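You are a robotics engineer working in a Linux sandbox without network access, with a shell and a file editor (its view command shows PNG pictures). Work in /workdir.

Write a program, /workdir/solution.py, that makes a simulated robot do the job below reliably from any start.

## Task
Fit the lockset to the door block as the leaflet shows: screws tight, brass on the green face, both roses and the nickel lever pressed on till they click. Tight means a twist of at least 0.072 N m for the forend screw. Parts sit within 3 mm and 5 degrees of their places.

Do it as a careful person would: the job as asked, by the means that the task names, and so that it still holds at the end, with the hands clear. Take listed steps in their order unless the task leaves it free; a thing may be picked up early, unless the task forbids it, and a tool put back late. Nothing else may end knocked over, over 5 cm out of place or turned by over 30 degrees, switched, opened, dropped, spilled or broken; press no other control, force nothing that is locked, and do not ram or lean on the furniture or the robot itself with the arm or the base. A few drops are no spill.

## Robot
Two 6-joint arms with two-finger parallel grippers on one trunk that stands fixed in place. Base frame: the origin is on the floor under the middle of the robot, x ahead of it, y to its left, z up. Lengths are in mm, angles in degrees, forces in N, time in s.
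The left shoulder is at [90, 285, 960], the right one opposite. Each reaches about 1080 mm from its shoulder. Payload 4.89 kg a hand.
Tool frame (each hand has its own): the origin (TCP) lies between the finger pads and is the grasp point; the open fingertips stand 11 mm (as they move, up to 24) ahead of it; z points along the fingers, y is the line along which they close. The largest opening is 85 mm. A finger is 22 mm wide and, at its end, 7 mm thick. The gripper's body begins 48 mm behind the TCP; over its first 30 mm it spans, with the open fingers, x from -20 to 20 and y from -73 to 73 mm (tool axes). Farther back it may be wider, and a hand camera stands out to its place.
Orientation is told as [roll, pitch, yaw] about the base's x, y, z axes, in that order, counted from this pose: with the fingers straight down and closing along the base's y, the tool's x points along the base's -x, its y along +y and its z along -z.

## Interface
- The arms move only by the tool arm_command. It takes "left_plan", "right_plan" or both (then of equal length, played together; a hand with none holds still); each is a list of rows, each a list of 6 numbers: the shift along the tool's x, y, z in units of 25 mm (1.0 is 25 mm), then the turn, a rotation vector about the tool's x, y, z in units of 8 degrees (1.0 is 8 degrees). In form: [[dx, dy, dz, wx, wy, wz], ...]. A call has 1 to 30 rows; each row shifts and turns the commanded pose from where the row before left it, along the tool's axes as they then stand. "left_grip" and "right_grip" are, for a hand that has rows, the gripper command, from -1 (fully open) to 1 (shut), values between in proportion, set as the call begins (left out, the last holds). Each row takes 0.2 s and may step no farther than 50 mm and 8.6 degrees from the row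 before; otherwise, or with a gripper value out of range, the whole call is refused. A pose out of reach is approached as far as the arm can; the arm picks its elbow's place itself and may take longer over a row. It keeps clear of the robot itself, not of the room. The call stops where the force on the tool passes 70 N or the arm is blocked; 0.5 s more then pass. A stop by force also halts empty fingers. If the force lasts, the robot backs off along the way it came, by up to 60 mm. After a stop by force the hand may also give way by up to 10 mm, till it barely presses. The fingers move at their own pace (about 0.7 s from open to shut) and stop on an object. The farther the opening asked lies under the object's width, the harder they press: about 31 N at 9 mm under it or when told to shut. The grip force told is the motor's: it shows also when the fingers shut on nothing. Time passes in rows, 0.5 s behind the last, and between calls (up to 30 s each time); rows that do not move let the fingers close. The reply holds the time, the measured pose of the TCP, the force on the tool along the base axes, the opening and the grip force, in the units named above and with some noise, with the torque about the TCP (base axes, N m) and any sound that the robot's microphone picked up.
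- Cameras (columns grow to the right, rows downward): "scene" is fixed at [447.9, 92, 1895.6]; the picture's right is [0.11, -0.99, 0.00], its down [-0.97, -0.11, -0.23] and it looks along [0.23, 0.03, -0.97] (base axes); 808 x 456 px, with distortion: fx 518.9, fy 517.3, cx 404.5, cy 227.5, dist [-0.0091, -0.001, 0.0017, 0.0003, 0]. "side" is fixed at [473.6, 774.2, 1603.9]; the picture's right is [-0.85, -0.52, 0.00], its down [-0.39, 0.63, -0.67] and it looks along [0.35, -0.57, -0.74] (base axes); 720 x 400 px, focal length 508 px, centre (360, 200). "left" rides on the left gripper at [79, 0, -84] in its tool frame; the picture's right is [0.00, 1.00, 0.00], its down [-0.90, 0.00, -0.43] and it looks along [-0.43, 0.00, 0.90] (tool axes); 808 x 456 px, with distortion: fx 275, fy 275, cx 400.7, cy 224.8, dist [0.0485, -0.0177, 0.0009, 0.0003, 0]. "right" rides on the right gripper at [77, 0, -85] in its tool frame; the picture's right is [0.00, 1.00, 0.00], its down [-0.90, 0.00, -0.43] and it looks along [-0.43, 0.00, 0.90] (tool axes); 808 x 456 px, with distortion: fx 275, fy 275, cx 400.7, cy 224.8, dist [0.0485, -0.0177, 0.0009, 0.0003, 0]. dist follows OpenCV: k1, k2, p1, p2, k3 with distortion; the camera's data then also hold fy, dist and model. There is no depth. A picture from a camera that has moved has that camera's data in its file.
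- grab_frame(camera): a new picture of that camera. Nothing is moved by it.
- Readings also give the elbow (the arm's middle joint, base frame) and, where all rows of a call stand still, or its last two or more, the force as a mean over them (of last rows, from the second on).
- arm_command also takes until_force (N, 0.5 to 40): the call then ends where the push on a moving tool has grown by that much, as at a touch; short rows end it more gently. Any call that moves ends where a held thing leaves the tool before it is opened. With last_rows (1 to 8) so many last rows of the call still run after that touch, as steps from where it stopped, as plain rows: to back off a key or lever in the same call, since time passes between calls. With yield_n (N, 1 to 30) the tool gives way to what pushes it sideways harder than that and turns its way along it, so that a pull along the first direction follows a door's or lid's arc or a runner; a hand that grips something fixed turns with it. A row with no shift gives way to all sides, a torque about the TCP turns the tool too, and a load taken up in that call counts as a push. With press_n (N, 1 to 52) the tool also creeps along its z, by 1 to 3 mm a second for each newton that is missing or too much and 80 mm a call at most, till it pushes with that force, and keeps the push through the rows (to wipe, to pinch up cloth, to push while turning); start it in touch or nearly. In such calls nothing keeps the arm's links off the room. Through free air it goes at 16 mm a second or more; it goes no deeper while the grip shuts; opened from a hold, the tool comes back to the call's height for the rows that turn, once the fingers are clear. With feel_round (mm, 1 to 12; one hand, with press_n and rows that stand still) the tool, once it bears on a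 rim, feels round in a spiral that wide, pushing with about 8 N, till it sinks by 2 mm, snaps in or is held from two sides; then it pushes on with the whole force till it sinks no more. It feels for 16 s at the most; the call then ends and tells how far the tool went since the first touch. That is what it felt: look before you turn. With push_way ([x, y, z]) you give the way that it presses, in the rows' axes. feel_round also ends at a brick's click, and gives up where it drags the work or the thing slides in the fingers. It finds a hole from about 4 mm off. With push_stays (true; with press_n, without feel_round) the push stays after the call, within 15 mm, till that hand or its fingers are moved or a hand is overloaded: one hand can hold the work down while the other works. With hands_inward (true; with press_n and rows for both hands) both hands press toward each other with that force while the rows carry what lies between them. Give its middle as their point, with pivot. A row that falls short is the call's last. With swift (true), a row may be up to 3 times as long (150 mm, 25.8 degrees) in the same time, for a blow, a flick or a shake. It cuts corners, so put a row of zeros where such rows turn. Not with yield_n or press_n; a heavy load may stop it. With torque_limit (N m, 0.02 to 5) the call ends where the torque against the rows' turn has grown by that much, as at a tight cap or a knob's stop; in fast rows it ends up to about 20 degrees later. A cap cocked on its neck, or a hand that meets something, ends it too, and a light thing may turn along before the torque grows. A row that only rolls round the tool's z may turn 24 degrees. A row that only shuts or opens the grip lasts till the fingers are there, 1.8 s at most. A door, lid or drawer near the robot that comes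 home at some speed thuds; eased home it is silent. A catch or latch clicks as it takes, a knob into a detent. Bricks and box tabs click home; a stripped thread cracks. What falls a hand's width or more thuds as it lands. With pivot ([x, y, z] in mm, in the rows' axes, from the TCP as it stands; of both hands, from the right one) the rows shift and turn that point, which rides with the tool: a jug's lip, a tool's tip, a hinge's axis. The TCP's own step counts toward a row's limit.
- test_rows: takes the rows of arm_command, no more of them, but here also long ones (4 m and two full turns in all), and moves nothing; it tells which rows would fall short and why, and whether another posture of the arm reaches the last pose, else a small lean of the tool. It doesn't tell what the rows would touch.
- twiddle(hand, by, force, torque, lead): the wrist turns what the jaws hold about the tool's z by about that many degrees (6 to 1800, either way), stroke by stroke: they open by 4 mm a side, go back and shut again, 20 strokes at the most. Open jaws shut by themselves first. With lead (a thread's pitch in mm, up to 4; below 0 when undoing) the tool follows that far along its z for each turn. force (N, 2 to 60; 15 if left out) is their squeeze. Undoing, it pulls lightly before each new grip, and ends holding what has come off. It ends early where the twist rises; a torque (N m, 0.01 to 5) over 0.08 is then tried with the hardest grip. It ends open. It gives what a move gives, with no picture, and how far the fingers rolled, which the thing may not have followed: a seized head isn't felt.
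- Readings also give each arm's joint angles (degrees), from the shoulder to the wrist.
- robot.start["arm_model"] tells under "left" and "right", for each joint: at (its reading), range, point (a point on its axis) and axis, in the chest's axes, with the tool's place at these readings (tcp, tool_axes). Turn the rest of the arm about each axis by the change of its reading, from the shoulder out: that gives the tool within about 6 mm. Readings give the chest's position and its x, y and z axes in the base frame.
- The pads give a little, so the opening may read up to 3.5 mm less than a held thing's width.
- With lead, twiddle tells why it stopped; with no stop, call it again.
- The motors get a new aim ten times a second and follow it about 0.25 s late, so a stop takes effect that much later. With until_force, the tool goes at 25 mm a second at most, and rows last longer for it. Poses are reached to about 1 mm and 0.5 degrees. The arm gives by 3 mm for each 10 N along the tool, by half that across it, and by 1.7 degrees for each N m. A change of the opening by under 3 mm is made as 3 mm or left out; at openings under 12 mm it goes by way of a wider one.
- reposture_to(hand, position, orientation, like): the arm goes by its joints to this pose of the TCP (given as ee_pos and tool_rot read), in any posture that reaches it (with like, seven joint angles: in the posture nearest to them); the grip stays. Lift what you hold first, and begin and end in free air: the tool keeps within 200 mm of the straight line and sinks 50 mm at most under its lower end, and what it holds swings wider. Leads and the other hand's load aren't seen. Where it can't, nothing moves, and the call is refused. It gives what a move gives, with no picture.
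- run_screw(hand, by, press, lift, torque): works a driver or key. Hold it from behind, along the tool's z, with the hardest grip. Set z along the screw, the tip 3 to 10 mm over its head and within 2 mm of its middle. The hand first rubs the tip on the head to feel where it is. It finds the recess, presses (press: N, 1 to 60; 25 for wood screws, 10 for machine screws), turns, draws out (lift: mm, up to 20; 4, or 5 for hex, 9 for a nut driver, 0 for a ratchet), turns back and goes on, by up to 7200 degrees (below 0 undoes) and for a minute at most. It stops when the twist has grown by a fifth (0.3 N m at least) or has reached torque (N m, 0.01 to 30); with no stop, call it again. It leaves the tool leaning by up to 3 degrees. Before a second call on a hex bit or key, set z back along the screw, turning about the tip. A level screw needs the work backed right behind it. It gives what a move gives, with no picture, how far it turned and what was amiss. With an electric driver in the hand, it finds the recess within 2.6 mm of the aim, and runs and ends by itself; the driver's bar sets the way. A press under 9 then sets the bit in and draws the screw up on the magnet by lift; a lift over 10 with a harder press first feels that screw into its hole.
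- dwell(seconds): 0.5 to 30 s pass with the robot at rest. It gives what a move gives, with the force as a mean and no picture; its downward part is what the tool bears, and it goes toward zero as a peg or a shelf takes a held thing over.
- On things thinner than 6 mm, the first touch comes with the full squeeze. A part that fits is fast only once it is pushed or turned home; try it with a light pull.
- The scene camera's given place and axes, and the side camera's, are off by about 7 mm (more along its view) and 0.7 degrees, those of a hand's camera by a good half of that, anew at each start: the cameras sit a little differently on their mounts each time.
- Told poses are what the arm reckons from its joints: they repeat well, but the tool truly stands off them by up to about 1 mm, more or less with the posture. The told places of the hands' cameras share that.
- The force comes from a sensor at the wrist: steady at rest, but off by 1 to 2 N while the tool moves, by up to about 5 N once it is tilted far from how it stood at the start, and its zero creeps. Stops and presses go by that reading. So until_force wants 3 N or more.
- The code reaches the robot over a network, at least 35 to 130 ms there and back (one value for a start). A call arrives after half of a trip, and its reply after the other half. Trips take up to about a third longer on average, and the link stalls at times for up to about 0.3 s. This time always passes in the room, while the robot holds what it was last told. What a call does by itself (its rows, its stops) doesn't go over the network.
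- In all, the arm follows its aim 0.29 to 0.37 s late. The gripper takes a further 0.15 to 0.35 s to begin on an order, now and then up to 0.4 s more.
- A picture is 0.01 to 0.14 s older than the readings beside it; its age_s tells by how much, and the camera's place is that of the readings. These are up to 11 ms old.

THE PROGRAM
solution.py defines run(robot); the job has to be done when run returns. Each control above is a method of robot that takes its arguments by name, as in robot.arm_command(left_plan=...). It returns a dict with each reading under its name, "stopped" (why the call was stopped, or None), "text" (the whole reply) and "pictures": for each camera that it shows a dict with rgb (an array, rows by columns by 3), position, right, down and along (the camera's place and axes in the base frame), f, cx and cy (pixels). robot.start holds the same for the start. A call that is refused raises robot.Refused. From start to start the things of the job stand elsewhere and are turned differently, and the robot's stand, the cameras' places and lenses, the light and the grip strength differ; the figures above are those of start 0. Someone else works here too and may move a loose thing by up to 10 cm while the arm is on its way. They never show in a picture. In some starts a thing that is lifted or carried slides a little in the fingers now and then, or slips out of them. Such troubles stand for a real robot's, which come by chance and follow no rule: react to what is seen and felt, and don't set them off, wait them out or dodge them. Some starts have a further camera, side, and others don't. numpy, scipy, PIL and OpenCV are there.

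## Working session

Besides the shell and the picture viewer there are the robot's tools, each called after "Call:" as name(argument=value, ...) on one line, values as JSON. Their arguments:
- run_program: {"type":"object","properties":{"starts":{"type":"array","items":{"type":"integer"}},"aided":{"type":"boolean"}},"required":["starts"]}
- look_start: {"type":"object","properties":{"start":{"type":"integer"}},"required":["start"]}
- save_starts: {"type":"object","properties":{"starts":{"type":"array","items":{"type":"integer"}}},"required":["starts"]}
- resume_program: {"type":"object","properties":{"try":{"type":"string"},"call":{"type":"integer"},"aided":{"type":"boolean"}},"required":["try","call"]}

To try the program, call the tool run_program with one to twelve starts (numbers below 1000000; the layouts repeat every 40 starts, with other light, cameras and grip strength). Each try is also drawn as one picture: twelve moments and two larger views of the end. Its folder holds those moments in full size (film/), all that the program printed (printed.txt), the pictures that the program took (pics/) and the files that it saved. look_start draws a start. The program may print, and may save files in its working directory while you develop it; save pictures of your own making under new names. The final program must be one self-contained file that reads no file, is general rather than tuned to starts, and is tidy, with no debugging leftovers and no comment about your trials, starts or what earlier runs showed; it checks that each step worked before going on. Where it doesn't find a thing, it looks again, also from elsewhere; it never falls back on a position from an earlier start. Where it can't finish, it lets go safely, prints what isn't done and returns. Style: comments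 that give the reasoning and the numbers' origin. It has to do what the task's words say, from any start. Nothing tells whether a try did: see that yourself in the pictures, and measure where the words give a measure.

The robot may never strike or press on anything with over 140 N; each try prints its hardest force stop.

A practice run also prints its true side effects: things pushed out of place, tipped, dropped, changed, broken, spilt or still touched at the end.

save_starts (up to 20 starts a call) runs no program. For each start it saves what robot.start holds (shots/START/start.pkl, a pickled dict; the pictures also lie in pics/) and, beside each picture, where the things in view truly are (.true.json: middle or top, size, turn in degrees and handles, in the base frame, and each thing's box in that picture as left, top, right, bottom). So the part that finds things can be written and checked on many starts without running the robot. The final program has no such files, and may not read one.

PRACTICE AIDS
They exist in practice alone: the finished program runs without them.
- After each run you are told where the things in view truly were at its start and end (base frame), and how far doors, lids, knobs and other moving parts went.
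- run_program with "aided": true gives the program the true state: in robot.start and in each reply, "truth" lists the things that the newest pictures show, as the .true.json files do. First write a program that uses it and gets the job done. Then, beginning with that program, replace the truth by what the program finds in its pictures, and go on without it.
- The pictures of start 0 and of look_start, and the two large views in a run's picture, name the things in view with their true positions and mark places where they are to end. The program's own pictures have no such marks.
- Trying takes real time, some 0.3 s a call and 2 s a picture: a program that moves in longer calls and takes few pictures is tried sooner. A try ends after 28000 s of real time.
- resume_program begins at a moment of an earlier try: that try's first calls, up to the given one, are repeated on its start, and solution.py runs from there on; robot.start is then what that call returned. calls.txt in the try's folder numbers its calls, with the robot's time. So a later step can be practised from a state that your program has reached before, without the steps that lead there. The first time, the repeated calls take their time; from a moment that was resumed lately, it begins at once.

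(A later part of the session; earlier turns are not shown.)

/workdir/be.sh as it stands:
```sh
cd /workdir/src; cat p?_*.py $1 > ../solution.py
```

```bash
cd /workdir && for d in runs/0[78][0-9]_* runs/090_*; do f=$d/log.txt; [ -f $f ] || continue; h=$(grep -o "stops so far: [0-9]*, the hardest at [0-9]* N" $f | tail -1); [ -n "$h" ] && echo "$d $h"; done; ls -d runs/0[78][0-9]_* runs/090_* | wc -l; cat src/dev.py | head -130
```

```text
runs/070_start25 stops so far: 1, the hardest at 70 N
runs/078_start106 stops so far: 1, the hardest at 108 N
runs/090_start178 stops so far: 1, the hardest at 70 N
114

# ---- DEV ----
import pickle,time,traceback
np.set_printoptions(precision=1,suppress=True,linewidth=250)
CEN={'brass lever':(45.5,0,-15.5),'nickel lever':(45.5,0,27.75),'thumbturn cylinder':(0,0,-9),'mortise lock':(0,0,-30.3),'forend screw':(0,0,-12),'brass rose':(0,0,5),'nickel rose':(0,0,5),'leaflet':(96,0,0),'tool block':(42,0,159),'slotted block':(0,0,22),'drilled block':(0,0,9)}
GRIP=[]; LOG=open('log.txt','w'); DEPTH=[0]; B=[None]
def log(*a): print(f"{B[0].calls:4d} {B[0].now['time']:6.0f}",' '*DEPTH[0]+' '.join(str(x) for x in a),file=LOG,flush=True)
def short(x):
    if isinstance(x,Part): return x.name
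    if isinstance(x,np.ndarray) and x.shape==(4,4): return str(x[:3,3])
    if isinstance(x,Grasp): return f'G(w{x.width:.0f} z{x.pose[:3,2].round(2).tolist()} f{int(x.fits)})'
    if isinstance(x,Fit): return f'Fit({x.pose[:3,3]} {x.share:.2f} n{x.count})'
    if isinstance(x,(float,np.floating)): return f'{x:.1f}'
    if isinstance(x,Picture): return f'pic{x.n}{x.hand[0]}'
    if isinstance(x,(list,tuple)): return '['+' '.join(short(y) for y in x[:4])+']'
    if isinstance(x,np.ndarray) and x.size>6: return 'arr'
    return str(x)
_fit=fit; FITS=[]
def fit(shape,pose,pictures,spread,others=(),axes=None):
    f=_fit(shape,pose,pictures,spread,others,axes); FITS.append((f,pose,shape,pictures,spread,list(others),axes)); del FITS[:-2]; return f
class Dev(Fitter):
    calls=0; npic=0
    def __init__(s,robot):
        B[0]=s; s.truths={}; s.shots=[]; s.cases=[]; super().__init__(robot)
    def call(s,control,**a):
        s.calls+=1
        try: r=super().call(control,**a)
        except Trouble as e:
            h=a.get('hand') or ('left' if 'left_plan' in a else 'right'); log('!! SLIP?',h,s.tool(h)[:3,3],'door',carry(inv(s.door),s.tool(h)[:3,3]),s.now.get('stopped'),s.now.get('heard'),[l[:40] for l in s.now['text'].split('\n') if 'row' in l],len(a.get(h+'_plan',[]))); raise
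        finally:
            for t in s.now.get('truth',[]) if control=='grab_frame' else []:
                L=s.truths.setdefault(t['name'],[])
                if t['name']!='forend screw': L.clear()
                L[:]=[t]+[u for u in L if np.linalg.norm(np.subtract(t['centre'],u['centre']))>3]
        if control!='grab_frame':
            keys=('time','left_','right_','chest','left j','right j','pictures','truth')
            ex=' | '.join(l for l in r['text'].split('\n') if not l.startswith(keys))
            ex=ex.replace('the force on the tool changed by as much as was asked; the commanded pose now lies on the row\'s line, as far along as the tool got','TOUCH')
            h=a.get('hand') or ('left' if 'left_plan' in a else 'right')
            GRIP.append(r[h+'_grip_force'])
            if ex.strip() or 'press_n' in a: log('*',h[0],s.tool(h)[:3,3],'F',r[h+'_contact_force'],'T',r[h+'_ft_torque'][2],'op',s.opening(h),ex[:330])
        return r
    def snap(s,h):
        p=super().snap(h); p.n=s.npic; s.npic+=1
        shot=dict(s.now['pictures'][h]); shot['rgb']=cv2.imencode('.png',shot['rgb'])[1]
        s.shots.append((h,shot,[(x.pose,x.size,x.corner) for x in p.robot_solids])); return p
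    def err(s,part,pose):
        n='forend screw' if part.shape is SCREW else part.name; m='electric cross screwdriver' if n=='tool block' else n
        if pose is None or n not in CEN or not s.truths.get(m): return ''
        c=carry(pose,CEN[n]); return 'E'+str(min((c-t['centre'] for t in s.truths[m]),key=np.linalg.norm))
    def state(s):
        return dict(door=s.door,mounts=s.mounts,lenses=s.lenses,glare=s.glare,unknown=s.unknown,parts=[(p.pose,p.fitted,p.fast,p.lost_at) for p in s.parts+s.furniture])
    def dump(s): pickle.dump(dict(shots=s.shots,cases=s.cases,state=s.state(),truths=s.truths),open('dump.pkl','wb'))
def wrap(name):
    f=getattr(Fitter,name)
    def g(s,*a,**k):
        part=next((x for x in a if isinstance(x,Part)),None); quiet=name in ('twist','remeasure','stayed','gauge','register','refit','push','ratchet','feel_head','chain','seek','grip')
        if name=='fit_part' and not any(s.held(h) for h in HANDS): pickle.dump(s.state(),open(f'state{s.calls}.pkl','wb'))
        if not quiet: log('>',name,*[short(x) for x in a])
        DEPTH[0]+=1
        try: r=f(s,*a,**k)
        except Trouble as e: log('!',name,e); raise
        finally: DEPTH[0]-=1
        if name in ('gauge','register','refit','inspect'):
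            F,pose,shape,pics,spread,others,axes=FITS[-1] if FITS else (None,)*7
            if F is not None: s.cases.append(dict(kind=name,part=part.name,pose=pose,fit=F.pose,share=F.share,pics=[(p.n,p.pose) for p in pics],spread=spread,axes=axes,others=[(x.pose,x.size,x.corner) for x in others],shape=([(x.pose,x.size,x.corner) for x in shape.solids],[(x.pose,x.size,x.corner) for x in shape.marks])))
            c=f'c{len(s.cases)-1}'
            if name=='refit': log('refit',part.name,c,short(a[1]),short(r),s.err(part,r.pose))
            elif name=='register': log('reg',c,short(a[0]),f'{F.share:.2f} n{F.count}',step_of(inv(axes)@r@axes))
            elif name=='gauge': log('gauge',c,short(a[1]),f'{F.share:.2f} n{F.count} step',step_of(inv(pose)@F.pose),'rel',step_of(inv(min(s.homes(part),key=lambda H:apart(H,F.pose)[1]))@F.pose),s.err(part,F.pose))
            else: log('inspect',c,short(r),f'{F.share:.2f} n{F.count}',s.err(part,part.pose),[t['centre'] for t in s.truths.get(part.name,[])])
        elif name=='seek': log('seek',part.name,len(a[1]),short(part.pose),s.err(part,part.pose))
        elif name=='remeasure': log('remeasure',short(a[1]),short(a[2]),short(r),'tilt',short(np.degrees(np.arccos(np.clip(r.pose[2,2],-1,1)))),s.err(part,r.pose))
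        elif name=='ratchet':
            T=s.robot.grab_frame(camera=a[0]).get('truth',[]); s.calls+=1; log(name,*a[2:5],'=',r,'n',len(s.lows),'hops',s.hops,'lean %.1f door %.2f low %.2f..%.2f fxy %.1f'%(s.lean,DOORZ[0],min(s.lows,default=9),max(s.lows[-8:],default=9),max(s.fxy[-8:],default=0)),'g',max(GRIP[-6:]),[t['yaw'] for t in T if 'forend screw' in t['name'] and np.linalg.norm(np.subtract(t['centre'],a[1][4,:3,3]))<60])
        elif name=='twist': log('twist',short(r),f'{FITS[-1][0].share:.2f} n{FITS[-1][0].count}',[t['centre'] for t in s.truths.get(part.name,[])])
        elif name=='feel_head': log(name,'%.2f'%r,'top %.2f'%(r+a[1][4,2,3]-fingertip(0)))
        elif name=='chain': log('chain',short(r[0]),''.join(x[0][0] for x in r[1] or []))
        elif quiet: log(name,*[short(x) for x in a],'=',short(r))
        return r
    setattr(Dev,name,g)
_settle=Fitter.settle
def settle(s,h,pose,point=None,**o):
    r=_settle(s,h,pose,point,**o); log('settle',step_of(inv(pose@(np.eye(4) if point is None else point))@s.tool(h)@(np.eye(4) if point is None else point)),r); return r
Dev.settle=settle
for n in 'survey seek remeasure stayed find refit register gauge inspect take put lay_down hand_over aim push insert press_on press_home ratchet feel_head tighten twist fasten slide clear_way make_room fit_part chain grip'.split(): wrap(n)
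_fd=Fitter.feel_door; DOORZ=[None]
def feel_door(s,h,stroke):
    r=_fd(s,h,stroke); DOORZ[0]=r; s.lows=[]; s.hops=0; s.fz=[]; s.fxy=[]; s.lean=np.degrees(np.arccos(min(-stroke[0,2,2],1))); return r
Dev.feel_door=feel_door
_play=Fitter.play; HOV=[0]
def play(s,h,poses,*a,**k):
    r=_play(s,h,poses,*a,**k); F=s.now[h+'_contact_force']
    if k.get('start') is not None or HOV[0]:
        kind='hop' if HOV[0] else 'ret' if 'until_force' in k else 'stroke'; s.hops+=HOV[0]; low=lowest(s.tool(h))-DOORZ[0]
        if kind=='stroke': s.lows.append(low); s.fxy.append(np.hypot(*F[:2]))
        log('grip c',kind,'low %.2f'%low,(s.tool(h)-poses[-1])[:2,3],F,s.now[h+'_ft_torque'][2],s.opening(h))
    return r
Dev.play=play
_hover=Fitter.hover
def hover(s,*a):
    HOV[0]=1
    try: _hover(s,*a)
    finally: HOV[0]=0
Dev.hover=hover
_cand=candidates
def candidates(shape,*a,**k):
    r=_cand(shape,*a,**k); log('cand',[f'{f.share:.2f}@{carry(f.pose,shape.middle)[:2].round()}' for f in r[:4]]); return r
STATE=None; CALL0=0
def run(robot):
    b=Dev(robot) if STATE is None else None; t=time.process_time()
    try:
        if STATE is not None:
            st=pickle.loads(STATE); robot.start.setdefault('pictures',{}); b=Dev(robot); b.calls+=CALL0
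            for p,v in zip(b.parts+b.furniture,st.pop('parts')): p.pose,p.fitted,p.fast,p.lost_at=v
            st.pop('block_was',0); b.__dict__.update(st); b.survey=lambda:None; fp=b.fit_part; done=[p for p in b.parts if p.fitted and p.fast]
            b.fit_part=lambda p: None if p in done else fp(p)
        left=b.work(); print('LEFT',left,'time',b.now['time'],'calls',b.calls,'pics',b.npic,'cpu',round(time.process_time()-t))
        if b.truths:
            b.call('grab_frame',camera='scene'); bad=[]
            for p in b.parts:
                e=b.err(p,b.door@p.home); v=np.array([float(x) for x in e[2:-1].split()]) if e else np.ones(3)*99
                if np.linalg.norm(v)>2.6: bad.append(p.name+e)
            import resource; print('OFF',bad,'grip',max(GRIP,default=0),'MB',resource.getrusage(0).ru_maxrss//1024)
    except Exception: print(traceback.format_exc())
    b.dump()
```

```bash
cd /workdir && cp -r src src_bak16 && sh be.sh e_0.py && python tmp/lint.py; wc solution.py; cat src/p2_parts.py
```

```text
unused top run
unused local clearance {'fingers'}
0 2547 ', ".join(left) + "." if left else "The lockset is fitted.")\n'
  2546  17535 136162 solution.py


# ---------------------------------------------------------------------------
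# The things.  Sizes were measured in close pictures from the hand cameras.
# The door's axes: origin in the middle of its upper edge, x along that edge
# from the cylinder's hole toward the spindle's, y out of the green face, z up.
# Every part's axes are laid so that it goes home along its own -z.
# ---------------------------------------------------------------------------

TABLE = 720.0                  # over the floor, as the fingertips feel it
DOOR_HEIGHT = 180.0            # of the door's upper edge over the table
FACE = 22.1                    # half the door's thickness
SPINDLE = np.array([30.0, 0.0, -57.0])
OVAL = np.array([-27.0, 0.0, -57.0])
SCREW_HOLES = (68.0, -68.0)
PLATE, ROSE_HEIGHT = 6.4, 10.0  # how far a rose's base plate and the rose stand off the door


class Shape:
    """Solids, flat marks on them (holes, painted lines), and how many turns about z change nothing."""

    def __init__(self, solids, marks=(), turns=1):
        self.solids, self.marks = solids, list(marks)
        self.twins = np.array([turn(Z, 360 * k / turns) for k in range(turns)])
        self.balls = np.concatenate([s.balls() for s in solids])
        self.middle = np.average([s.pose[:3, 3] for s in solids], 0, [s.size.prod() for s in solids])
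        self.radius = np.linalg.norm(self.balls[:, :3] - self.middle, axis=1).max() + 5

    def at(self, pose):
        return [s.at(pose) for s in self.solids]


def mark(middle, out, length, width, rounded=False):
    return Solid(frame(middle, out, X), (length, width, 0), rounded * width / 2)


DOOR = Shape(
    [box((-120, 120), (-FACE, FACE), (-112, 0)), box((-85, 85), (-FACE, FACE), (-169, -112)),
     box((-110, 110), (-60, 60), (-180, -169)), bar(SPINDLE - (FACE + PLATE) * Y, SPINDLE + (FACE + PLATE) * Y, 43.2),
     box((55.5, 82.5), (-45, 45), (-169, -131.4)), box((-82.5, -55.5), (-45, 45), (-169, -131.4))],
    [mark((0, 0, 0), Z, 160.8, 22.8), mark((0, 0, -3.2), Z, 108.6, 14.2), mark((0, 14.1, 0), Z, 240, 0)]
    + [mark((x, 0, -3.2), Z, 4.3, 4.3, True) for x in SCREW_HOLES]
    + [mark(OVAL + FACE * out, out, 31.2, 18.1, True) for out in (Y, -Y)]
    + [mark(SPINDLE + (FACE + PLATE) * out, out, 13, 13, True) for out in (Y, -Y)])
LOCK = Shape([box((-80, 80), (-11, 11), (-2.6, 0)), box((-54, 54), (-6.5, 6.5), (-78.5, -2.6)),
              box((-44, -12), (-4.7, 4.7), (0, 18)), box((20.2, 39.6), (-5.8, 5.8), (0, 12.5))],
             [mark((x, 0, 0), Z, 5.4, 5.4, True) for x in SCREW_HOLES]
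             + [mark(OVAL + 6.5 * out, out, 31.2, 18.1, True) for out in (Y, -Y)]
             + [mark(SPINDLE + 6.5 * out, out, 19, 19, True) for out in (Y, -Y)])
SCREW = Shape([bar((0, 0, -4.5), (0, 0, 0), 8), bar((0, 0, -24), (0, 0, -4.5), 4.5)],
              [mark((0, 0, 0), Z, 5.3, 5.3, True)])
ROSE = Shape([bar((0, 0, 0), (0, 0, ROSE_HEIGHT), 51.6)],
             [mark((0, 0, ROSE_HEIGHT), Z, 12.1, 12.1, True), mark((0, 0, 0), -Z, 45, 45, True)], turns=24)
CUP = Shape(ROSE.solids, ROSE.marks[1:])   # a rose without its hole, which shows from both sides
BARE_PLATE = Shape([bar((0, 0, 0), (0, 0, PLATE), 43.2)], [mark((0, 0, PLATE), Z, 13, 13, True)])
CYLINDER = Shape([box((-14.8, 14.8), (-8.3, 8.3), (-46, 0), 8.3), box((-19.3, 19.3), (-12.7, 12.7), (0, 3.5), 12.7),
                  bar((0, 0, 3.5), (0, 0, 11), 10.7), box((-13, 13), (-5, 5), (11, 27))], turns=2)
NICKEL_LEVER = Shape([bar((-8.8, 0, 46), (99.8, 0, 46), 18.7), bar((0, 0, 0), (0, 0, 46), 18)],
                     [mark((0, 0, 0), -Z, 8.6, 8.6)])
BRASS_LEVER = Shape(NICKEL_LEVER.solids + [box((-4, 4), (-4, 4), (-86.3, 0))])

# What else stands on the table, each with its origin on the table top.
LOCK_IN_BLOCK = shift(0, 0, 90.8)
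SLOTTED_BLOCK = Shape([box((-75, 75), (-30, 30), (0, 43.6))], turns=2)
LOADED_BLOCK = Shape(SLOTTED_BLOCK.solids + LOCK.at(LOCK_IN_BLOCK), [m.at(LOCK_IN_BLOCK) for m in LOCK.marks])
DRILLED_BLOCK = Shape([box((-75, 75), (-28, 28), (0, 18))], turns=2)
TOOL_BLOCK = Shape([box((-95, 95), (-35, 35), (0, 70)), box((21, 63), (-21, 21), (100, 226), 6),
                    bar((-42, 0, 100), (-42, 0, 196), 30)])
# The two drivers in it spin at a touch, so they get more room; the electric one's way bar stands out at its sides.
DRIVERS = Shape([bar((42, 0, 70), (42, 0, 230), 62), box((34, 50), (-39, 39), (98, 118)),
                 bar((-42, 0, 70), (-42, 0, 200), 40)])
LEAFLET = Shape([box((0, 300), (-210, 210), (-2, 0)).at(shift(0, 0, 5.5) @ turn(Y, -60)),
                 box((5, 193), (-210, 210), (0, 1))])

# The door's clamp is screwed to the table, so the table and the wall behind it are known with the door.
TABLE_CORNER, TABLE_SIZE = shift(-200, -650, -DOOR_HEIGHT), (560, 1300)  # less the strip by the wall
LEAFLET_PATCH = shift(120, -150, -DOOR_HEIGHT), (385, 790)               # it stands behind the door, facing it
FLOOR = box((-1000, -197), (-1500, 1500), (-182, -180))                  # the speckled floor shows through here
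# The strip by the wall is not searched, and is kept clear of, 10 cm high, whatever may lie there.
WALL = [box((520, 700), (-3000, 3000), (-900, 1500)), box((360, 520), (-650, 650), (-DOOR_HEIGHT, -80))]


def resting(shape, axis, degrees):
    """The pose in which a shape, tipped so far, lies on a table at height 0."""
    pose = turn(axis, degrees)
    low = min((s.pose[2, 3] - np.abs(s.pose[2, :3]) @ (s.size / 2 - s.corner * (X + Y))
               - s.corner * np.linalg.norm(s.pose[2, :2])) for s in shape.at(pose))
    return shift(0, 0, -low) @ pose


SCREW_LYING = resting(SCREW, Y, -83.5)   # on the rim of its head and on its tip


class Grasp:
    """A way to hold a part: the tool's pose in the part's axes, and the part's width there."""

    def __init__(self, pose, width, fits=True, spare=12, cost=0.0, lift=45.0):
        """fits tells whether the part can be put home so; spare is how much wider the fingers open.

        lift is how far it is raised straight up at first: the lock stands 32 mm deep in its block.
        """
        self.pose, self.width, self.opening = pose, width, min(width + spare, 85)
        self.fits, self.cost, self.lift, self.failed = fits, cost, lift, False

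    def but(self, pose):
        """This grasp as it has turned out."""
        grasp = copy.copy(self)
        grasp.pose = pose
        return grasp


def pinch(point, closing, approach, tilt, depth, width, cost=0.0, **more):
    """The grasp in which the pads meet a part at point, and reach depth past it along approach.

    Tilted about the closing line, they do so with one corner, and the point lies
    as far inside the pad's end as inside its side.
    """
    sine, cosine = abs(math.sin(math.radians(tilt))), math.cos(math.radians(tilt))
    inside = min(depth / (sine + cosine), 11) if tilt else 11
    ahead = (depth - inside * sine) / cosine
    return Grasp(frame(point, approach, np.cross(closing, approach)) @ turn(Y, tilt)
                 @ shift(np.sign(tilt) * (11 - inside), 0, ahead - fingertip(width)), width,
                 cost=cost + abs(tilt) / 40, **more)


class Part:
    """A loose thing: its shape, the ways to hold it, its place on the door, and where it is now."""

    def __init__(self, name, shape, brass, rests, grasps=(), home=None, stroke=0.0, short=0.0, nips=()):
        """rests are the ways it can lie, the likeliest first.  nips are further grasps, to get it out of a corner.

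        brass tells its colour where that is needed to know it, and is None elsewhere.
        At stroke from its home it is still some 4 mm clear of the hole's rim.  A light
        push leaves it short of home by so much: the rest takes a snap, or the thread.
        """
        self.name, self.shape, self.brass, self.rests = name, shape, brass, rests
        self.home, self.stroke, self.short = home, stroke, short
        own = Solids(shape.solids)

        def leaves_room(grasp):
            return all((own.distance(carry(grasp.pose @ shift(0, 0, -back), balls[:, :3])) > balls[:, 3] - 0.6).all()
                       for back, balls in [(0, hand_balls(grasp.width + 2))]
                       + [(back, hand_balls(grasp.opening)) for back in (0, 15, 30)])

        self.grasps, self.nips = list(filter(leaves_room, grasps)), list(filter(leaves_room, nips))
        self.pose = None              # where it lies or sits, in the base frame, if that is known
        self.hand = self.grasp = None  # while it is held
        self.lost_at = None           # where it was last known to be, once it is missed
        self.was = None               # where a block stood before it was slid aside
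        self.misses = []              # where the fingers found nothing to hold
        self.fitted = False           # it sits in the door, though perhaps not yet home
        self.fast = not short         # it has snapped or been tightened, if it has to
        self.fitters = HANDS

    def same(self, a, b):
        """Whether it would lie at about the same place at these two poses."""
        return np.linalg.norm(carry(a, self.shape.middle) - carry(b, self.shape.middle)) < 0.3 * self.shape.radius + 4

    def credit(self, seen):
        """How far a fit is to be believed: less where the fingers have come up empty before."""
        return seen.share - 0.08 * sum(self.same(seen.pose, miss) for miss in self.misses)

    def lose(self, pose):
        self.lost_at = carry(pose, self.shape.middle)
        self.pose = self.hand = self.grasp = None
        self.fitted, self.fast = False, not self.short


def lock_grasps():
    grasps = [pinch((-24, 0, 9), side * Y, -Z, tilt, 7.5, 10, spare=10)
              for side in (-1, 1) for tilt in (-35, -20, 0, 20, 35)]
    # Lying flat, it can only be taken across its whole height, between the two bolts.
    grasps += [pinch((4, 0, -39.2), a * Z, b * Y, tilt, 5, 78.5, fits=False)
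               for a, b in itertools.product((-1, 1), repeat=2) for tilt in (-40, -20, 0, 20, 40)]
    return grasps


def screw_grasps():
    """Across the head, which lies near the pads' edge so that most of the shank stands free."""
    return [Grasp(frame((0, 0, -2), -X, side * Z) @ turn(Y, side * lean)
                  @ shift(side * aside, 0, depth - fingertip(8.8)), 8.8, spare=8, cost=(side < 0) + abs(lean) / 20)
            for side in (1, -1) for lean, aside, depth in ((-6.5, 6, 3.3), (-14, 3, 1.5), (5, 6, 2.4))]


def screw_nips():
    """Where it lies hemmed in, a leaning hand can nip it from any side and carry it to a better place.

    One that has fallen on its head and stands there is best taken by its shank.
    """
    down = SCREW_LYING[:3, :3].T @ -Z
    nips = [pinch((0, 0, -11), closing, down, tilt, 2.4, 26 * abs(closing[2]) + 8.8 * abs(closing[1]),
                  spare=6, fits=False, cost=3 * abs(closing[2]), lift=14)
            for closing in (turn(down, askew)[:3, 1] for askew in range(0, 360, 4))
            for tilt in (-56, -50, -44, -38, -32, -20, 0, 20, 32, 38, 44, 50, 56)]
    return nips + [Grasp(frame((0, 0, -12), -X, side * Z) @ turn(Y, side * 45) @ shift(side * 4.5, 0, -fingertip(4)),
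                         4, fits=False, spare=14, cost=-5, lift=20) for side in (1, -1)]


def cylinder_grasps():
    tilts = (-70, -55, -40, -25, -12, 0, 12, 25, 40, 55, 70)
    grasps = [pinch((0, 0, 22), X, -Z, tilt, 10, 28.3) for tilt in tilts]
    grasps += [pinch((0, 0, 21), Y, -Z, tilt, 9, 10, cost=2) for tilt in tilts]
    return grasps + [pinch((0, 0, -24), closing, side * approach, tilt, 7, width, fits=False)
                     for closing, approach, width in ((X, Y, 29.6), (Y, X, 16.6))
                     for side in (-1, 1) for tilt in (-40, -20, 0, 20, 40)]


def lever_grasps():
    # Flat on the corner, the pads square the lever up and push right behind its neck.
    grasps = [pinch((0, 0, 40), side * Y, turn(Y, angle)[:3, 0], 0, 14, 18.7, spare=16)
              for side in (-1, 1) for angle in (-18, 0, 20, 40, 60, 80)]
    # By the neck alone, the hand may lean along the door.
    grasps += [pinch((0, 0, 24), side * turn(Z, angle)[:3, 1], turn(Z, angle)[:3, 0], 0, 10, 18, cost=3)
               for side in (-1, 1) for angle in (-40, -22, 22, 40)]
    for a, b in itertools.product((-1, 1), repeat=2):
        grasps += [pinch((0, 0, 22), a * X, b * Y, tilt, 8, 18, fits=False) for tilt in (-30, 0, 30)]
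        grasps += [pinch((along, 0, 46), a * closing, b * approach, tilt, 8, 18.7, fits=False)
                   for along in (40, 65) for closing, approach in ((Z, Y), (Y, Z))
                   for tilt in (-45, -25, 0, 25, 45)]
    return grasps


def nips_round(points, axis, widths, depth):
    """Grasps from all round an axis, at these points on it.  widths are those across the axis, the larger one first."""
    grasps = []
    for point, roll, tilt in itertools.product(points, range(0, 360, 20), (-50, -25, 0, 25, 50)):
        closing, approach = (frame(0 * Z, axis, X + Z) @ turn(Z, roll))[:3, :2].T
        width = widths[1] + (widths[0] - widths[1]) * abs(math.cos(math.radians(roll)))
        grasps += [pinch(point, side * closing, approach, tilt, depth, width, fits=False, spare=10, lift=20)
                   for side in (-1, 1)]
    return grasps


def lock_nips():
    """By the faces of the case, from below and from its ends."""
    ways = [((x, 0, -66), Z) for x in (-40, 0, 40)]
    ways += [((-42 * end, 0, z), end * X) for end in (-1, 1) for z in (-25, -62)]
    return [pinch(point, side * Y, approach, tilt, 16, 13, fits=False)
            for point, approach in ways for side in (-1, 1) for tilt in (-50, -25, 0, 25, 50)]


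def make_parts():
    """The parts, in the order in which the leaflet fits them."""
    def on_face(place, side, height, x):
        return frame(place + side * (FACE + height) * Y, side * Y, x)

    def rose(name, side):
        # The fingertips stay 3.5 mm off the rose's back, or they meet the door before it snaps.
        grasps = [pinch((0, 0, 7), Y, -Z, tilt, 3.5, 51.6) for tilt in (-50, -35, -20, 0, 20, 35, 50)]
        grasps += [pinch((0, 0, 5), X, Z, tilt, 3.5, 51.6, fits=False) for tilt in (-40, -20, 0, 20, 40)]
        nips = [pinch((0, 0, 5), Y, side * X, tilt, 6, 51.6, fits=False)
                for side in (-1, 1) for tilt in (-30, -15, 0, 15, 30)]
        return Part(name, ROSE, side > 0, [resting(ROSE, X, 0), resting(ROSE, X, 180)], grasps,
                    on_face(SPINDLE, side, 0, Z), 11, 2.0, nips)

    def lever(name, side, shape, stroke, short):
        return Part(name, shape, side > 0, [resting(shape, X, -90), resting(shape, X, 90)], lever_grasps(),
                    on_face(SPINDLE, side, ROSE_HEIGHT, -Z), stroke, short,
                    nips_round([(30, 0, 46), (55, 0, 46), (80, 0, 46)], X, (18.7, 18.7), 6)
                    + nips_round([(0, 0, 18)], Z, (18, 18), 6))

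    return [
        Part("mortise lock", LOCK, None, [resting(LOCK, X, tip) for tip in (86.6, -86.6, 0)],
             lock_grasps(), shift(0, 0, -0.5), 83, nips=lock_nips()),
        *[Part(name + " forend screw", SCREW, True, [SCREW_LYING], screw_grasps(), shift(x, 0, 3.5), 23.5, 10.0,
               screw_nips())
          for name, x in zip(("far", "near"), SCREW_HOLES)],
        rose("nickel rose", -1),
        Part("thumbturn cylinder", CYLINDER, None, [resting(CYLINDER, X, 0), resting(CYLINDER, X, 84.5)],
             cylinder_grasps(), on_face(OVAL, -1, 0, X), 50,
             nips=nips_round([(0, 0, -20), (0, 0, -34)], Z, (29.6, 16.6), 6)),
        rose("brass rose", 1),
        lever("brass lever", 1, BRASS_LEVER, 91, 0.0),
        lever("nickel lever", -1, NICKEL_LEVER, 27, 2.4)]


def make_furniture():
    """What else is on the table, the tallest first."""
    across = [pinch((x, 0, 34), Y, -Z, tilt, 12, 60) for x in (-55, -28, 0, 28, 55) for tilt in (-35, -15, 0, 15, 35)]
    by_an_end = [pinch((x, 0, 58), side * Y, -Z, tilt, 14, 70)
                 for x in (-80, 80) for side in (-1, 1) for tilt in (-70, -55, -40, -25, 25, 40, 55, 70)]
    return [Part("leaflet", LEAFLET, None, [np.eye(4)]), Part("tool block", TOOL_BLOCK, None, [np.eye(4)], by_an_end),
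            Part("slotted block", SLOTTED_BLOCK, None, [np.eye(4)], across),
            Part("drilled block", DRILLED_BLOCK, None, [np.eye(4)])]
```

```bash
cd /workdir && cat src/p6_eyes.py
```

```text
# ---------------------------------------------------------------------------
# Looking about.
# ---------------------------------------------------------------------------

def camera_turns():
    """Many ways to hold a camera that looks level or downward along its z."""
    turns = np.tile(np.eye(4), (4000, 1, 1))
    turns[:, :3, :3] = Rotation.random(len(turns), random_state=2).as_matrix()
    return turns[turns[:, 2, 2] < 0.1]


# The share of a shape's lines that lie on edges: from which a find is taken as it is, from
# which it is taken after a close look, and from which a thing known to be there is measured.
SURE, LIKELY, FAINTLY = 0.72, 0.5, 0.35
CAMERA_TURNS = camera_turns()
# The spots where a loose part may lie within the arms' reach, in the door's axes.
TABLE_SPOTS = np.array([(x, y, 5 - DOOR_HEIGHT) for x in range(-185, 260, 30) for y in range(-555, 560, 30)], float)
# What a fallen one may lie on: the table, the clamp's foot, the two blocks or the door; and where its middle may be.
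LEDGES = (0, 11, 18, 43.6, DOOR_HEIGHT)
FALL_SPOTS = np.array([(x, y, ledge + 5 - DOOR_HEIGHT) for x in range(-194, 300, 8) for y in range(-600, 600, 8)
                       for ledge in LEDGES], float)


def levelled(part, pose, others):
    """A free fit is off by some degrees.  Within 11 of a way to rest on something level, it is made to rest so."""
    if part.shape is SCREW:   # it looks alike however it is rolled, but its grasps come from above
        pose = frame(pose[:3, 3], pose[:3, 2], Z)
    middle = carry(pose, part.shape.middle)
    for rest, twin, ledge in itertools.product(part.rests, part.shape.twins, LEDGES):
        up = pose[:3, :3] @ (rest @ twin)[2, :3]
        drop = middle[2] - TABLE - ledge - carry(rest, part.shape.middle)[2]
        if up[2] > 0.98 and abs(drop) < 3.5:
            tip = turn(np.cross(up, Z), math.degrees(math.acos(min(up[2], 1))))
            level = shift(middle - drop * Z) @ tip @ shift(-middle) @ pose
            raised, sunk = gaps(part.shape, np.array([shift(0, 0, 3), shift(0, 0, -3)]) @ level, others)
            if raised > 0 and (sunk < 0 or not ledge):
                return level
    return pose


class Eyes(Cell):
    """The arms as bearers of cameras."""

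    def __init__(self, robot):
        super().__init__(robot)
        self.pictures = []                                   # those of the first survey, while it lasts
        self.mounts = {hand: np.eye(4) for hand in HANDS}   # from each camera's told place to its true one
        self.glare = dict.fromkeys(HANDS, 0.0)
        self.lenses = {}                                     # each camera's told place in its tool's axes
        for hand in HANDS:
            shot = robot.start["pictures"].get(hand) or self.call("grab_frame", camera=hand)["pictures"][hand]
            self.lenses[hand] = inv(self.tool(hand)) @ frame(shot["position"], shot["along"], shot["right"])

    def arm(self, hand):
        return arm_solids(hand, self.joints(hand), self.tool(hand), self.opening(hand))

    def snap(self, hand):
        shot = self.call("grab_frame", camera=hand)["pictures"][hand]
        picture = Picture(hand, shot, self.arm("left") + self.arm("right"))
        picture.pose = picture.told @ self.mounts[hand]
        self.glare[hand] += (picture.glare - self.glare[hand]) / 3
        self.pictures = self.pictures[-29:] + [picture] if self.unknown else []
        return picture

    def look(self, hands, points, distance, way=-Z, unlike=(), across=(), but=None):
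        """Take a picture of these points with one of these hands.

        It is taken from about this far, as nearly along way and at right angles to the ways
        in across as can be, and from another side than the pictures in unlike.  but is the
        part that the points lie on.
        """
        views = []
        for hand in hands:
            other, opening = OTHER[hand], self.opening(hand) if self.held(hand) else 85
            farther = np.repeat([1, 1.3, 1.7], len(CAMERA_TURNS))
            aims = np.tile(CAMERA_TURNS, (3, 1, 1))
            aims[:, :3, 3] = points.mean(0) - aims[:, :3, 2] * distance * farther[:, None]
            cameras = aims @ turn(X, -11)   # the fingers stand in the picture's lower part
            tools = cameras @ inv(self.lenses[hand])
            joints = joints_for(hand, tools)
            worth = (aims[:, :3, 2] @ way - sum((aims[:, :3, 2] @ v) ** 2 for v in across) - 0.5 * np.log(farther)
                     - 0.5 * self.glare[hand] - np.nan_to_num(np.abs(joints - self.joints(hand)) @ JOINT_COST) / 2500)
            for picture in unlike:
                alike = aims[:, :3, 2] @ unit(points.mean(0) - picture.pose[:3, 3])
                worth -= 0.4 * np.exp(8 * (alike - 1)) + 0.06 * cameras[:, :3, 0] @ picture.pose[:3, 0] / len(unlike)
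            order = [k for k in np.argsort(-worth) if leeway(joints[k]) > 8][:400]
            if not order:
                continue
            busy = self.busy(other)
            space = Space(hand, self.riding(hand, opening), self.solids(), self.bulk(other) if busy else None)
            others = self.things(but) + (self.arm(other) if busy else [])
            for k in np.array(order)[space.clearance(joints[order]) > 15][:60]:
                local = carry(inv(cameras[k]), points)
                seen = (np.abs(local[:, :2]) < local[:, 2:] * (1.3, 0.75)).all(1) & ~hidden(
                    points, cameras[k][:3, 3], others + [s.at(tools[k]) for s in hand_solids(opening)])
                views.append((worth[k] + 1.5 * seen.mean(), hand, tools[k], opening))
        for _, hand, tool, opening in sorted(views, key=lambda view: -view[0])[:4]:
            try:
                self.park(OTHER[hand])
                self.move(hand, tool, None if self.held(hand) else opening)
            except NoWay:
                if np.any(np.greater(apart(self.tool(hand), tool), (20, 10))):   # a view need not be reached exactly
                    continue
            return self.snap(hand)
        raise NoWay("no camera can be brought to a place with a view")

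    def explore(self, pictures, tried, near=None):
        """Look at the spot of the table that these pictures show worst, and that is not among tried.

        Spots near the given place come first, or else those near the door.
        """
        spots, others = carry(self.door, TABLE_SPOTS), self.things()
        far = np.abs(TABLE_SPOTS[:, 1]) / 2000 if near is None else np.linalg.norm((spots - near)[:, :2], axis=1) / 500
        shown = np.where(Solids(others).distance(spots) < 12, np.inf, far)
        for picture in pictures:
            eye = picture.pose[:3, 3]
            seen = picture.project(spots)[1] & ~hidden(spots, eye, others + picture.robot_solids)
            shown += seen * sharpness(eye[2] - TABLE, ((spots - eye) ** 2).sum(1)) * (1 - 0.8 * picture.glare)
        for spot in tried:
            shown += 0.7 * (np.linalg.norm(spots - spot, axis=1) < 120)
        tried.append(spots[shown.argmin()])
        around = (np.linalg.norm(spots - tried[-1], axis=1) < 130) & (shown < shown.min() + 0.4)
        pictures.append(self.look(HANDS, spots[around], 400))

    def find_door(self):
        """Look down on the table from high up, and from further places until the door is seen."""
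        for count, (hand, y) in enumerate((("left", 200), ("right", -80), ("left", 480), ("right", -350),
                                           ("left", -50), ("right", 200))):
            self.move(hand, frame((620, y, 1140), -Z, -X) @ turn(Y, -12), 85)
            self.snap(hand)
            if count:
                overhead = Overhead(self.pictures, shift(420, -600, TABLE), (800, 1400), [])
                fits = [fit(DOOR, pose @ turn(Z, half), [picture], (8, 8, 5, 0.7, 0.7, 3))
                        for pose in overhead.search(DOOR, shift(0, 0, DOOR_HEIGHT), 3) for half in (0, 180)
                        for picture in best_views(DOOR, pose, self.pictures, [], 2)]
                best = max(fits, key=lambda seen: seen.share * min(seen.count, 300))
                if best.share > 0.7 and best.count > 250:
                    return frame((*best.pose[:2, 3], TABLE + DOOR_HEIGHT), Z, best.pose[:3, 0])
        raise Trouble("the door block is not to be seen")

    def survey(self):
        """Find the door, calibrate the cameras on it, and take pictures of all the table."""
        self.door = self.find_door()
        points = carry(self.door, [(x, y, z) for x in (-125, 0, 125) for y in (-25, 25) for z in (2, -110)])
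        for hand in HANDS:
            taken = []
            for distance in (300, 380, 300, 380):
                taken.append(self.look([hand], points, distance, unlike=taken))
        for _ in range(2):
            self.door, self.mounts = calibrate(self.pictures, self.door)
        pictures, tried = list(self.pictures), []
        for _ in range(6):
            self.explore(pictures, tried)
        self.take_stock(pictures, tried)
        self.unknown = 0

    def take_stock(self, pictures, tried):
        """Find all things whose places are not known, taking more pictures while one is missing.

        The large ones come first, so that their edges are not taken for those of small ones.
        """
        for part in self.furniture + sorted(self.parts, key=lambda part: -part.shape.radius):
            doubtful = []
            for more, least in ((0, SURE), (2, SURE - 0.08), (3, LIKELY + 0.05), (3, LIKELY), (2, LIKELY - 0.08)):
                if self.where(part) is None:
                    for _ in range(more):
                        self.explore(pictures, tried, part.lost_at)
                    self.seek(part, pictures, doubtful)
                    best = max(doubtful, key=part.credit, default=None)
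                    enough = min(least, LIKELY) if part.lost_at is None else least
                    if part.pose is None and best and part.credit(best) > enough:
                        part.pose = best.pose
            if part.shape is TOOL_BLOCK and all(tall.pose is not None for tall in self.furniture[:2]):
                self.unknown = min(self.unknown, 110)   # the lock in its block is the tallest of the rest

    def seek(self, part, pictures, doubtful):
        """Seek a thing in these pictures, and look closer at what may be it.  What stays in doubt joins doubtful."""
        lock, block = self.parts[0], self.furniture[2]
        patch, yaws = (self.door @ TABLE_CORNER, TABLE_SIZE), (0, 360)
        if part.shape is LEAFLET:
            patch, yaws = (self.door @ LEAFLET_PATCH[0], LEAFLET_PATCH[1]), (-35, 35)
        if part in (lock, block) and self.where(lock) is None:
            for seen in candidates(LOADED_BLOCK, block.rests, pictures, self.things(but=block), patch)[:1]:
                if seen.share > SURE:
                    block.pose, lock.pose = seen.pose, seen.pose @ LOCK_IN_BLOCK
                    return
        others, fallen = self.things(), part in self.parts and part.lost_at is not None
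        found = candidates(part.shape, part.rests, pictures, others, patch, part.brass, yaws)[:3]
        if fallen:
            strays, spots = self.strays(part, pictures), carry(self.door, FALL_SPOTS)
            gap = Solids(strays.others).distance(spots)
            spots = spots[(gap > 1) & (np.minimum(gap, spots[:, 2] - TABLE) < 5 + 0.3 * part.shape.radius)]
            odds = np.exp(-np.linalg.norm((spots - part.lost_at)[:, :2], axis=1) / 1000)
            found += self.leaning(part, strays, [strays.search(part.shape, spot)
                                                 for spot in strays.heaps(spots, odds, 0.7 * part.shape.radius, 8)])
        looks = 0
        for seen in sorted(found, key=part.credit, reverse=True):
            if looks == 3 or any(part.same(seen.pose, other.pose) and other.share > seen.share - 0.1
                                 for other in doubtful):
                continue
            if part in self.parts and (fallen or seen.share < SURE):
                close, looks = [], looks + 1
                for _ in range(2):
                    with contextlib.suppress(NoWay):
                        close.append(self.look_at(part, seen.pose, close))
                pictures += close
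                seen = self.remeasure(part, seen.pose, close)
            if part.credit(seen) > SURE:
                part.pose = seen.pose
                return
            doubtful.append(seen)

    def strays(self, part, pictures):
        """The edges in these pictures that nothing but this part accounts for."""
        plain, busy = [(DOOR, self.door)], [FLOOR.at(self.door)]
        for other in self.parts + self.furniture:
            if other is not part and self.where(other) is not None:
                if other in self.furniture[2:] or (other.fitted and other.shape is LOCK):
                    plain.append((other.shape, other.pose))
                else:
                    busy += other.shape.at(self.where(other))
        return Strays(pictures, plain, busy)

    @staticmethod
    def leaning(part, strays, fits):
        """Those of these free fits that can be of a fallen part.  With the freedom to lean, any fit gains some 0.04."""
        return [seen._replace(pose=levelled(part, seen.pose, strays.others), share=seen.share - 0.04) for seen in fits
                if seen.share > FAINTLY and gaps(part.shape, seen.pose[None], strays.others)[0] > -4
                and of_colour(part.brass, part.shape, seen.pose, strays.pictures, strays.others)]

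    def remeasure(self, part, pose, pictures):
        """The best fit of a part near this pose in close pictures."""
        if not pictures:
            return Fit(pose, 0.0, 0, None)
        others, middle, reach = self.things(but=part), carry(pose, part.shape.middle), 20 + part.shape.radius
        patch = shift(*middle[:2] - reach, TABLE), (2 * reach, 2 * reach)
        fits = candidates(part.shape, part.rests, pictures, others, patch, part.brass)
        if part.lost_at is None:
            fits.append(fit_lying(part.shape, pose, pictures, others))
        else:
            strays = self.strays(part, pictures)
            fits += self.leaning(part, strays, [strays.search(part.shape, middle),
                                                fit_free(part.shape, pose, pictures, others)])
        seen = max(fits, key=lambda seen: seen.share, default=Fit(pose, 0.0, 0, None))
        return seen._replace(pose=facing(part.shape, seen.pose, pictures, others))

    def look_at(self, part, pose, unlike=(), **options):
        points = carry(pose, part.shape.balls[::1 + len(part.shape.balls) // 20, :3])
        return self.look([hand for hand in HANDS if not self.busy(hand)], points, 160 + 1.2 * part.shape.radius,
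                         unlike=unlike, but=part, **options)

    def refit(self, part, pictures):
        """Fit a lying thing anew.  If it is not plainly where it was, someone may have moved it by up to 10 cm."""
        others = self.things(but=part)
        seen = fit_lying(part.shape, part.pose, pictures, others, 3.0)
        if seen.share < SURE:
            reach = 110 + part.shape.radius
            patch = shift(*carry(part.pose, part.shape.middle)[:2] - reach, TABLE), (2 * reach, 2 * reach)
            for elsewhere in candidates(part.shape, part.rests, pictures, others, patch, part.brass):
                # The few lines of a thing that is mostly hidden would lie well on any edge.
                if elsewhere.share > max(seen.share + 0.12, LIKELY) and any(
                        in_sight(part.shape, elsewhere.pose, picture, others) > 0.5 for picture in pictures):
                    return elsewhere
        return seen

    def review(self, pictures, but=None):
        """Note it if these pictures show a loose thing plainly elsewhere than it was thought to be."""
        for part in self.furniture[1:] + self.parts:
            if part is not but and part.pose is not None and not part.fitted:
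                middle = carry(part.pose, part.shape.middle)
                if any(p.project(middle[None])[1][0] and np.linalg.norm(p.pose[:3, 3] - middle) < 400
                       for p in pictures):
                    seen = self.refit(part, pictures)
                    if seen.share > SURE and np.linalg.norm(carry(seen.pose, part.shape.middle) - middle) > 8:
                        part.pose = seen.pose

    def find(self, part):
        """Seek a missing thing: round the place where it was lost, then all over the table."""
        pictures = []
        if part.lost_at is not None:
            points = np.c_[part.lost_at[:2] + 90 * np.r_[CORNERS, [[0, 0]]], np.full(5, TABLE + 5)]
            for _ in range(3):
                pictures.append(self.look(HANDS, points, 330, unlike=pictures))
            self.review(pictures)
        self.take_stock(pictures, [])
        if part.pose is None:
            raise Trouble(f"the {part.name} is nowhere to be seen")

    def register(self, picture, part):
        """Put a picture right by what it shows of the door round a part's place.  Returns the correction.

        That takes out what the arm misjudges of its own pose, and what is left of the camera's error.
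        """
        fitted = [other for other in self.parts if other.fitted and other is not part]
        pieces = [(DOOR, np.eye(4))] + [(other.shape, inv(self.door) @ other.pose) for other in fitted]
        solids, marks = [], []
        for shape, pose in pieces:
            cover = Solids(shape.at(pose))
            marks = [m for m in marks if cover.distance(m.pose[None, :3, 3])[0] > 0.3]
            marks += [m.at(pose) for m in shape.marks]
            solids += shape.at(pose)
        others = self.things(but=DOOR) + (part.shape.at(part.pose) if part.fitted else [])
        seen = fit(Shape(solids, marks), self.door, [picture], (1.5, 1.5, 1.5, 0.3, 0.3, 0.3),
                   others, self.door @ part.home)
        correction = self.door @ inv(seen.pose) if seen.share > LIKELY and seen.count > 60 else np.eye(4)
        picture.pose = correction @ picture.pose
        picture.robot_solids = [s.at(correction) for s in picture.robot_solids]
        return correction

    def gauge(self, part, pictures, correction=np.eye(4)):
        """Measure how a part really lies in its hand, whose pose is off by correction.  Returns whether it was seen.

        The flat pads let it slide between them and turn about their closing line, but little else.
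        """
        tool, others = correction @ self.tool(part.hand), self.things(but=part)
        pose, pads = tool @ inv(part.grasp.pose), tool @ shift(0, 0, fingertip(part.grasp.width) - 6)
        seen = fit(part.shape, pose, pictures, (1.5, 0.7, 1.5, 1, 2.5, 1), others, pads)
        for swing in (0, 25, -25, 50, -50, 75, -75):
            if seen.share < (LIKELY if swing else SURE - 0.1):
                farther = fit(part.shape, pads @ turn(Y, swing) @ inv(pads) @ pose, pictures,
                              (5, 1, 5, 3, 12, 3), others, pads)
                seen = farther if farther.share > max(seen.share + 0.1, LIKELY * bool(swing)) else seen
        if seen.share > FAINTLY:
            step = step_of(inv(pose) @ seen.pose)
            step[5] *= part.shape not in (ROSE, SCREW)   # how a round part is turned cannot be seen
            part.grasp = part.grasp.but(inv(facing(part.shape, pose @ pose_of(step), pictures, others, 5)) @ tool)
        return seen.share > FAINTLY

    def inspect(self, part):
        """How far a part in the door is from home, seen from two sides; None if it is not there."""
        home = self.door @ part.home
        pose = part.pose if part.fitted else home
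        pictures = []
        for _ in range(2):
            pictures.append(self.look_at(part, pose, pictures, way=-0.5 * unit(Z + home[:3, 2]),
                                         across=[0.75 * home[:3, 2]]))
            self.register(pictures[-1], part)
        others = self.things(but=part)
        outs = [carry(inv(home), pose[:3, 3])[2]] if part.fitted else np.arange(0, part.stroke - 4, 10)
        seen = max((fit(part.shape, home @ shift(0, 0, out), pictures, (0.6, 0.6, 4, 0.7, 0.7, 0.7), others)
                    for out in outs), key=lambda seen: seen.share)
        # At an empty place up to 0.36 of a part's lines lie on edges, and at a bare plate more of a rose's.
        least = 0.42 if part.fitted else SURE
        if part.shape is ROSE:
            least = max(least, fit(BARE_PLATE, home, pictures, (0.6, 0.6, 0.6, 0.7, 0.7, 0.7), others).share)
        if seen.share < least:
            return None
        out = carry(inv(home), seen.pose[:3, 3])[2]
        part.pose, part.fitted = home @ shift(0, 0, out), True
        return out

    def twist(self, lever, hand):
        """By how many degrees a lever in the door is turned, as far as this hand sees that from where it is."""
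        picture = self.snap(hand)
        self.register(picture, lever)
        seen = fit(lever.shape, lever.pose, [picture], (0.4, 0.4, 1, 0.3, 0.3, 3), self.things(but=lever))
        return np.clip(step_of(inv(lever.pose) @ seen.pose)[5], -6, 6) * (seen.share > LIKELY and seen.count > 50)
```

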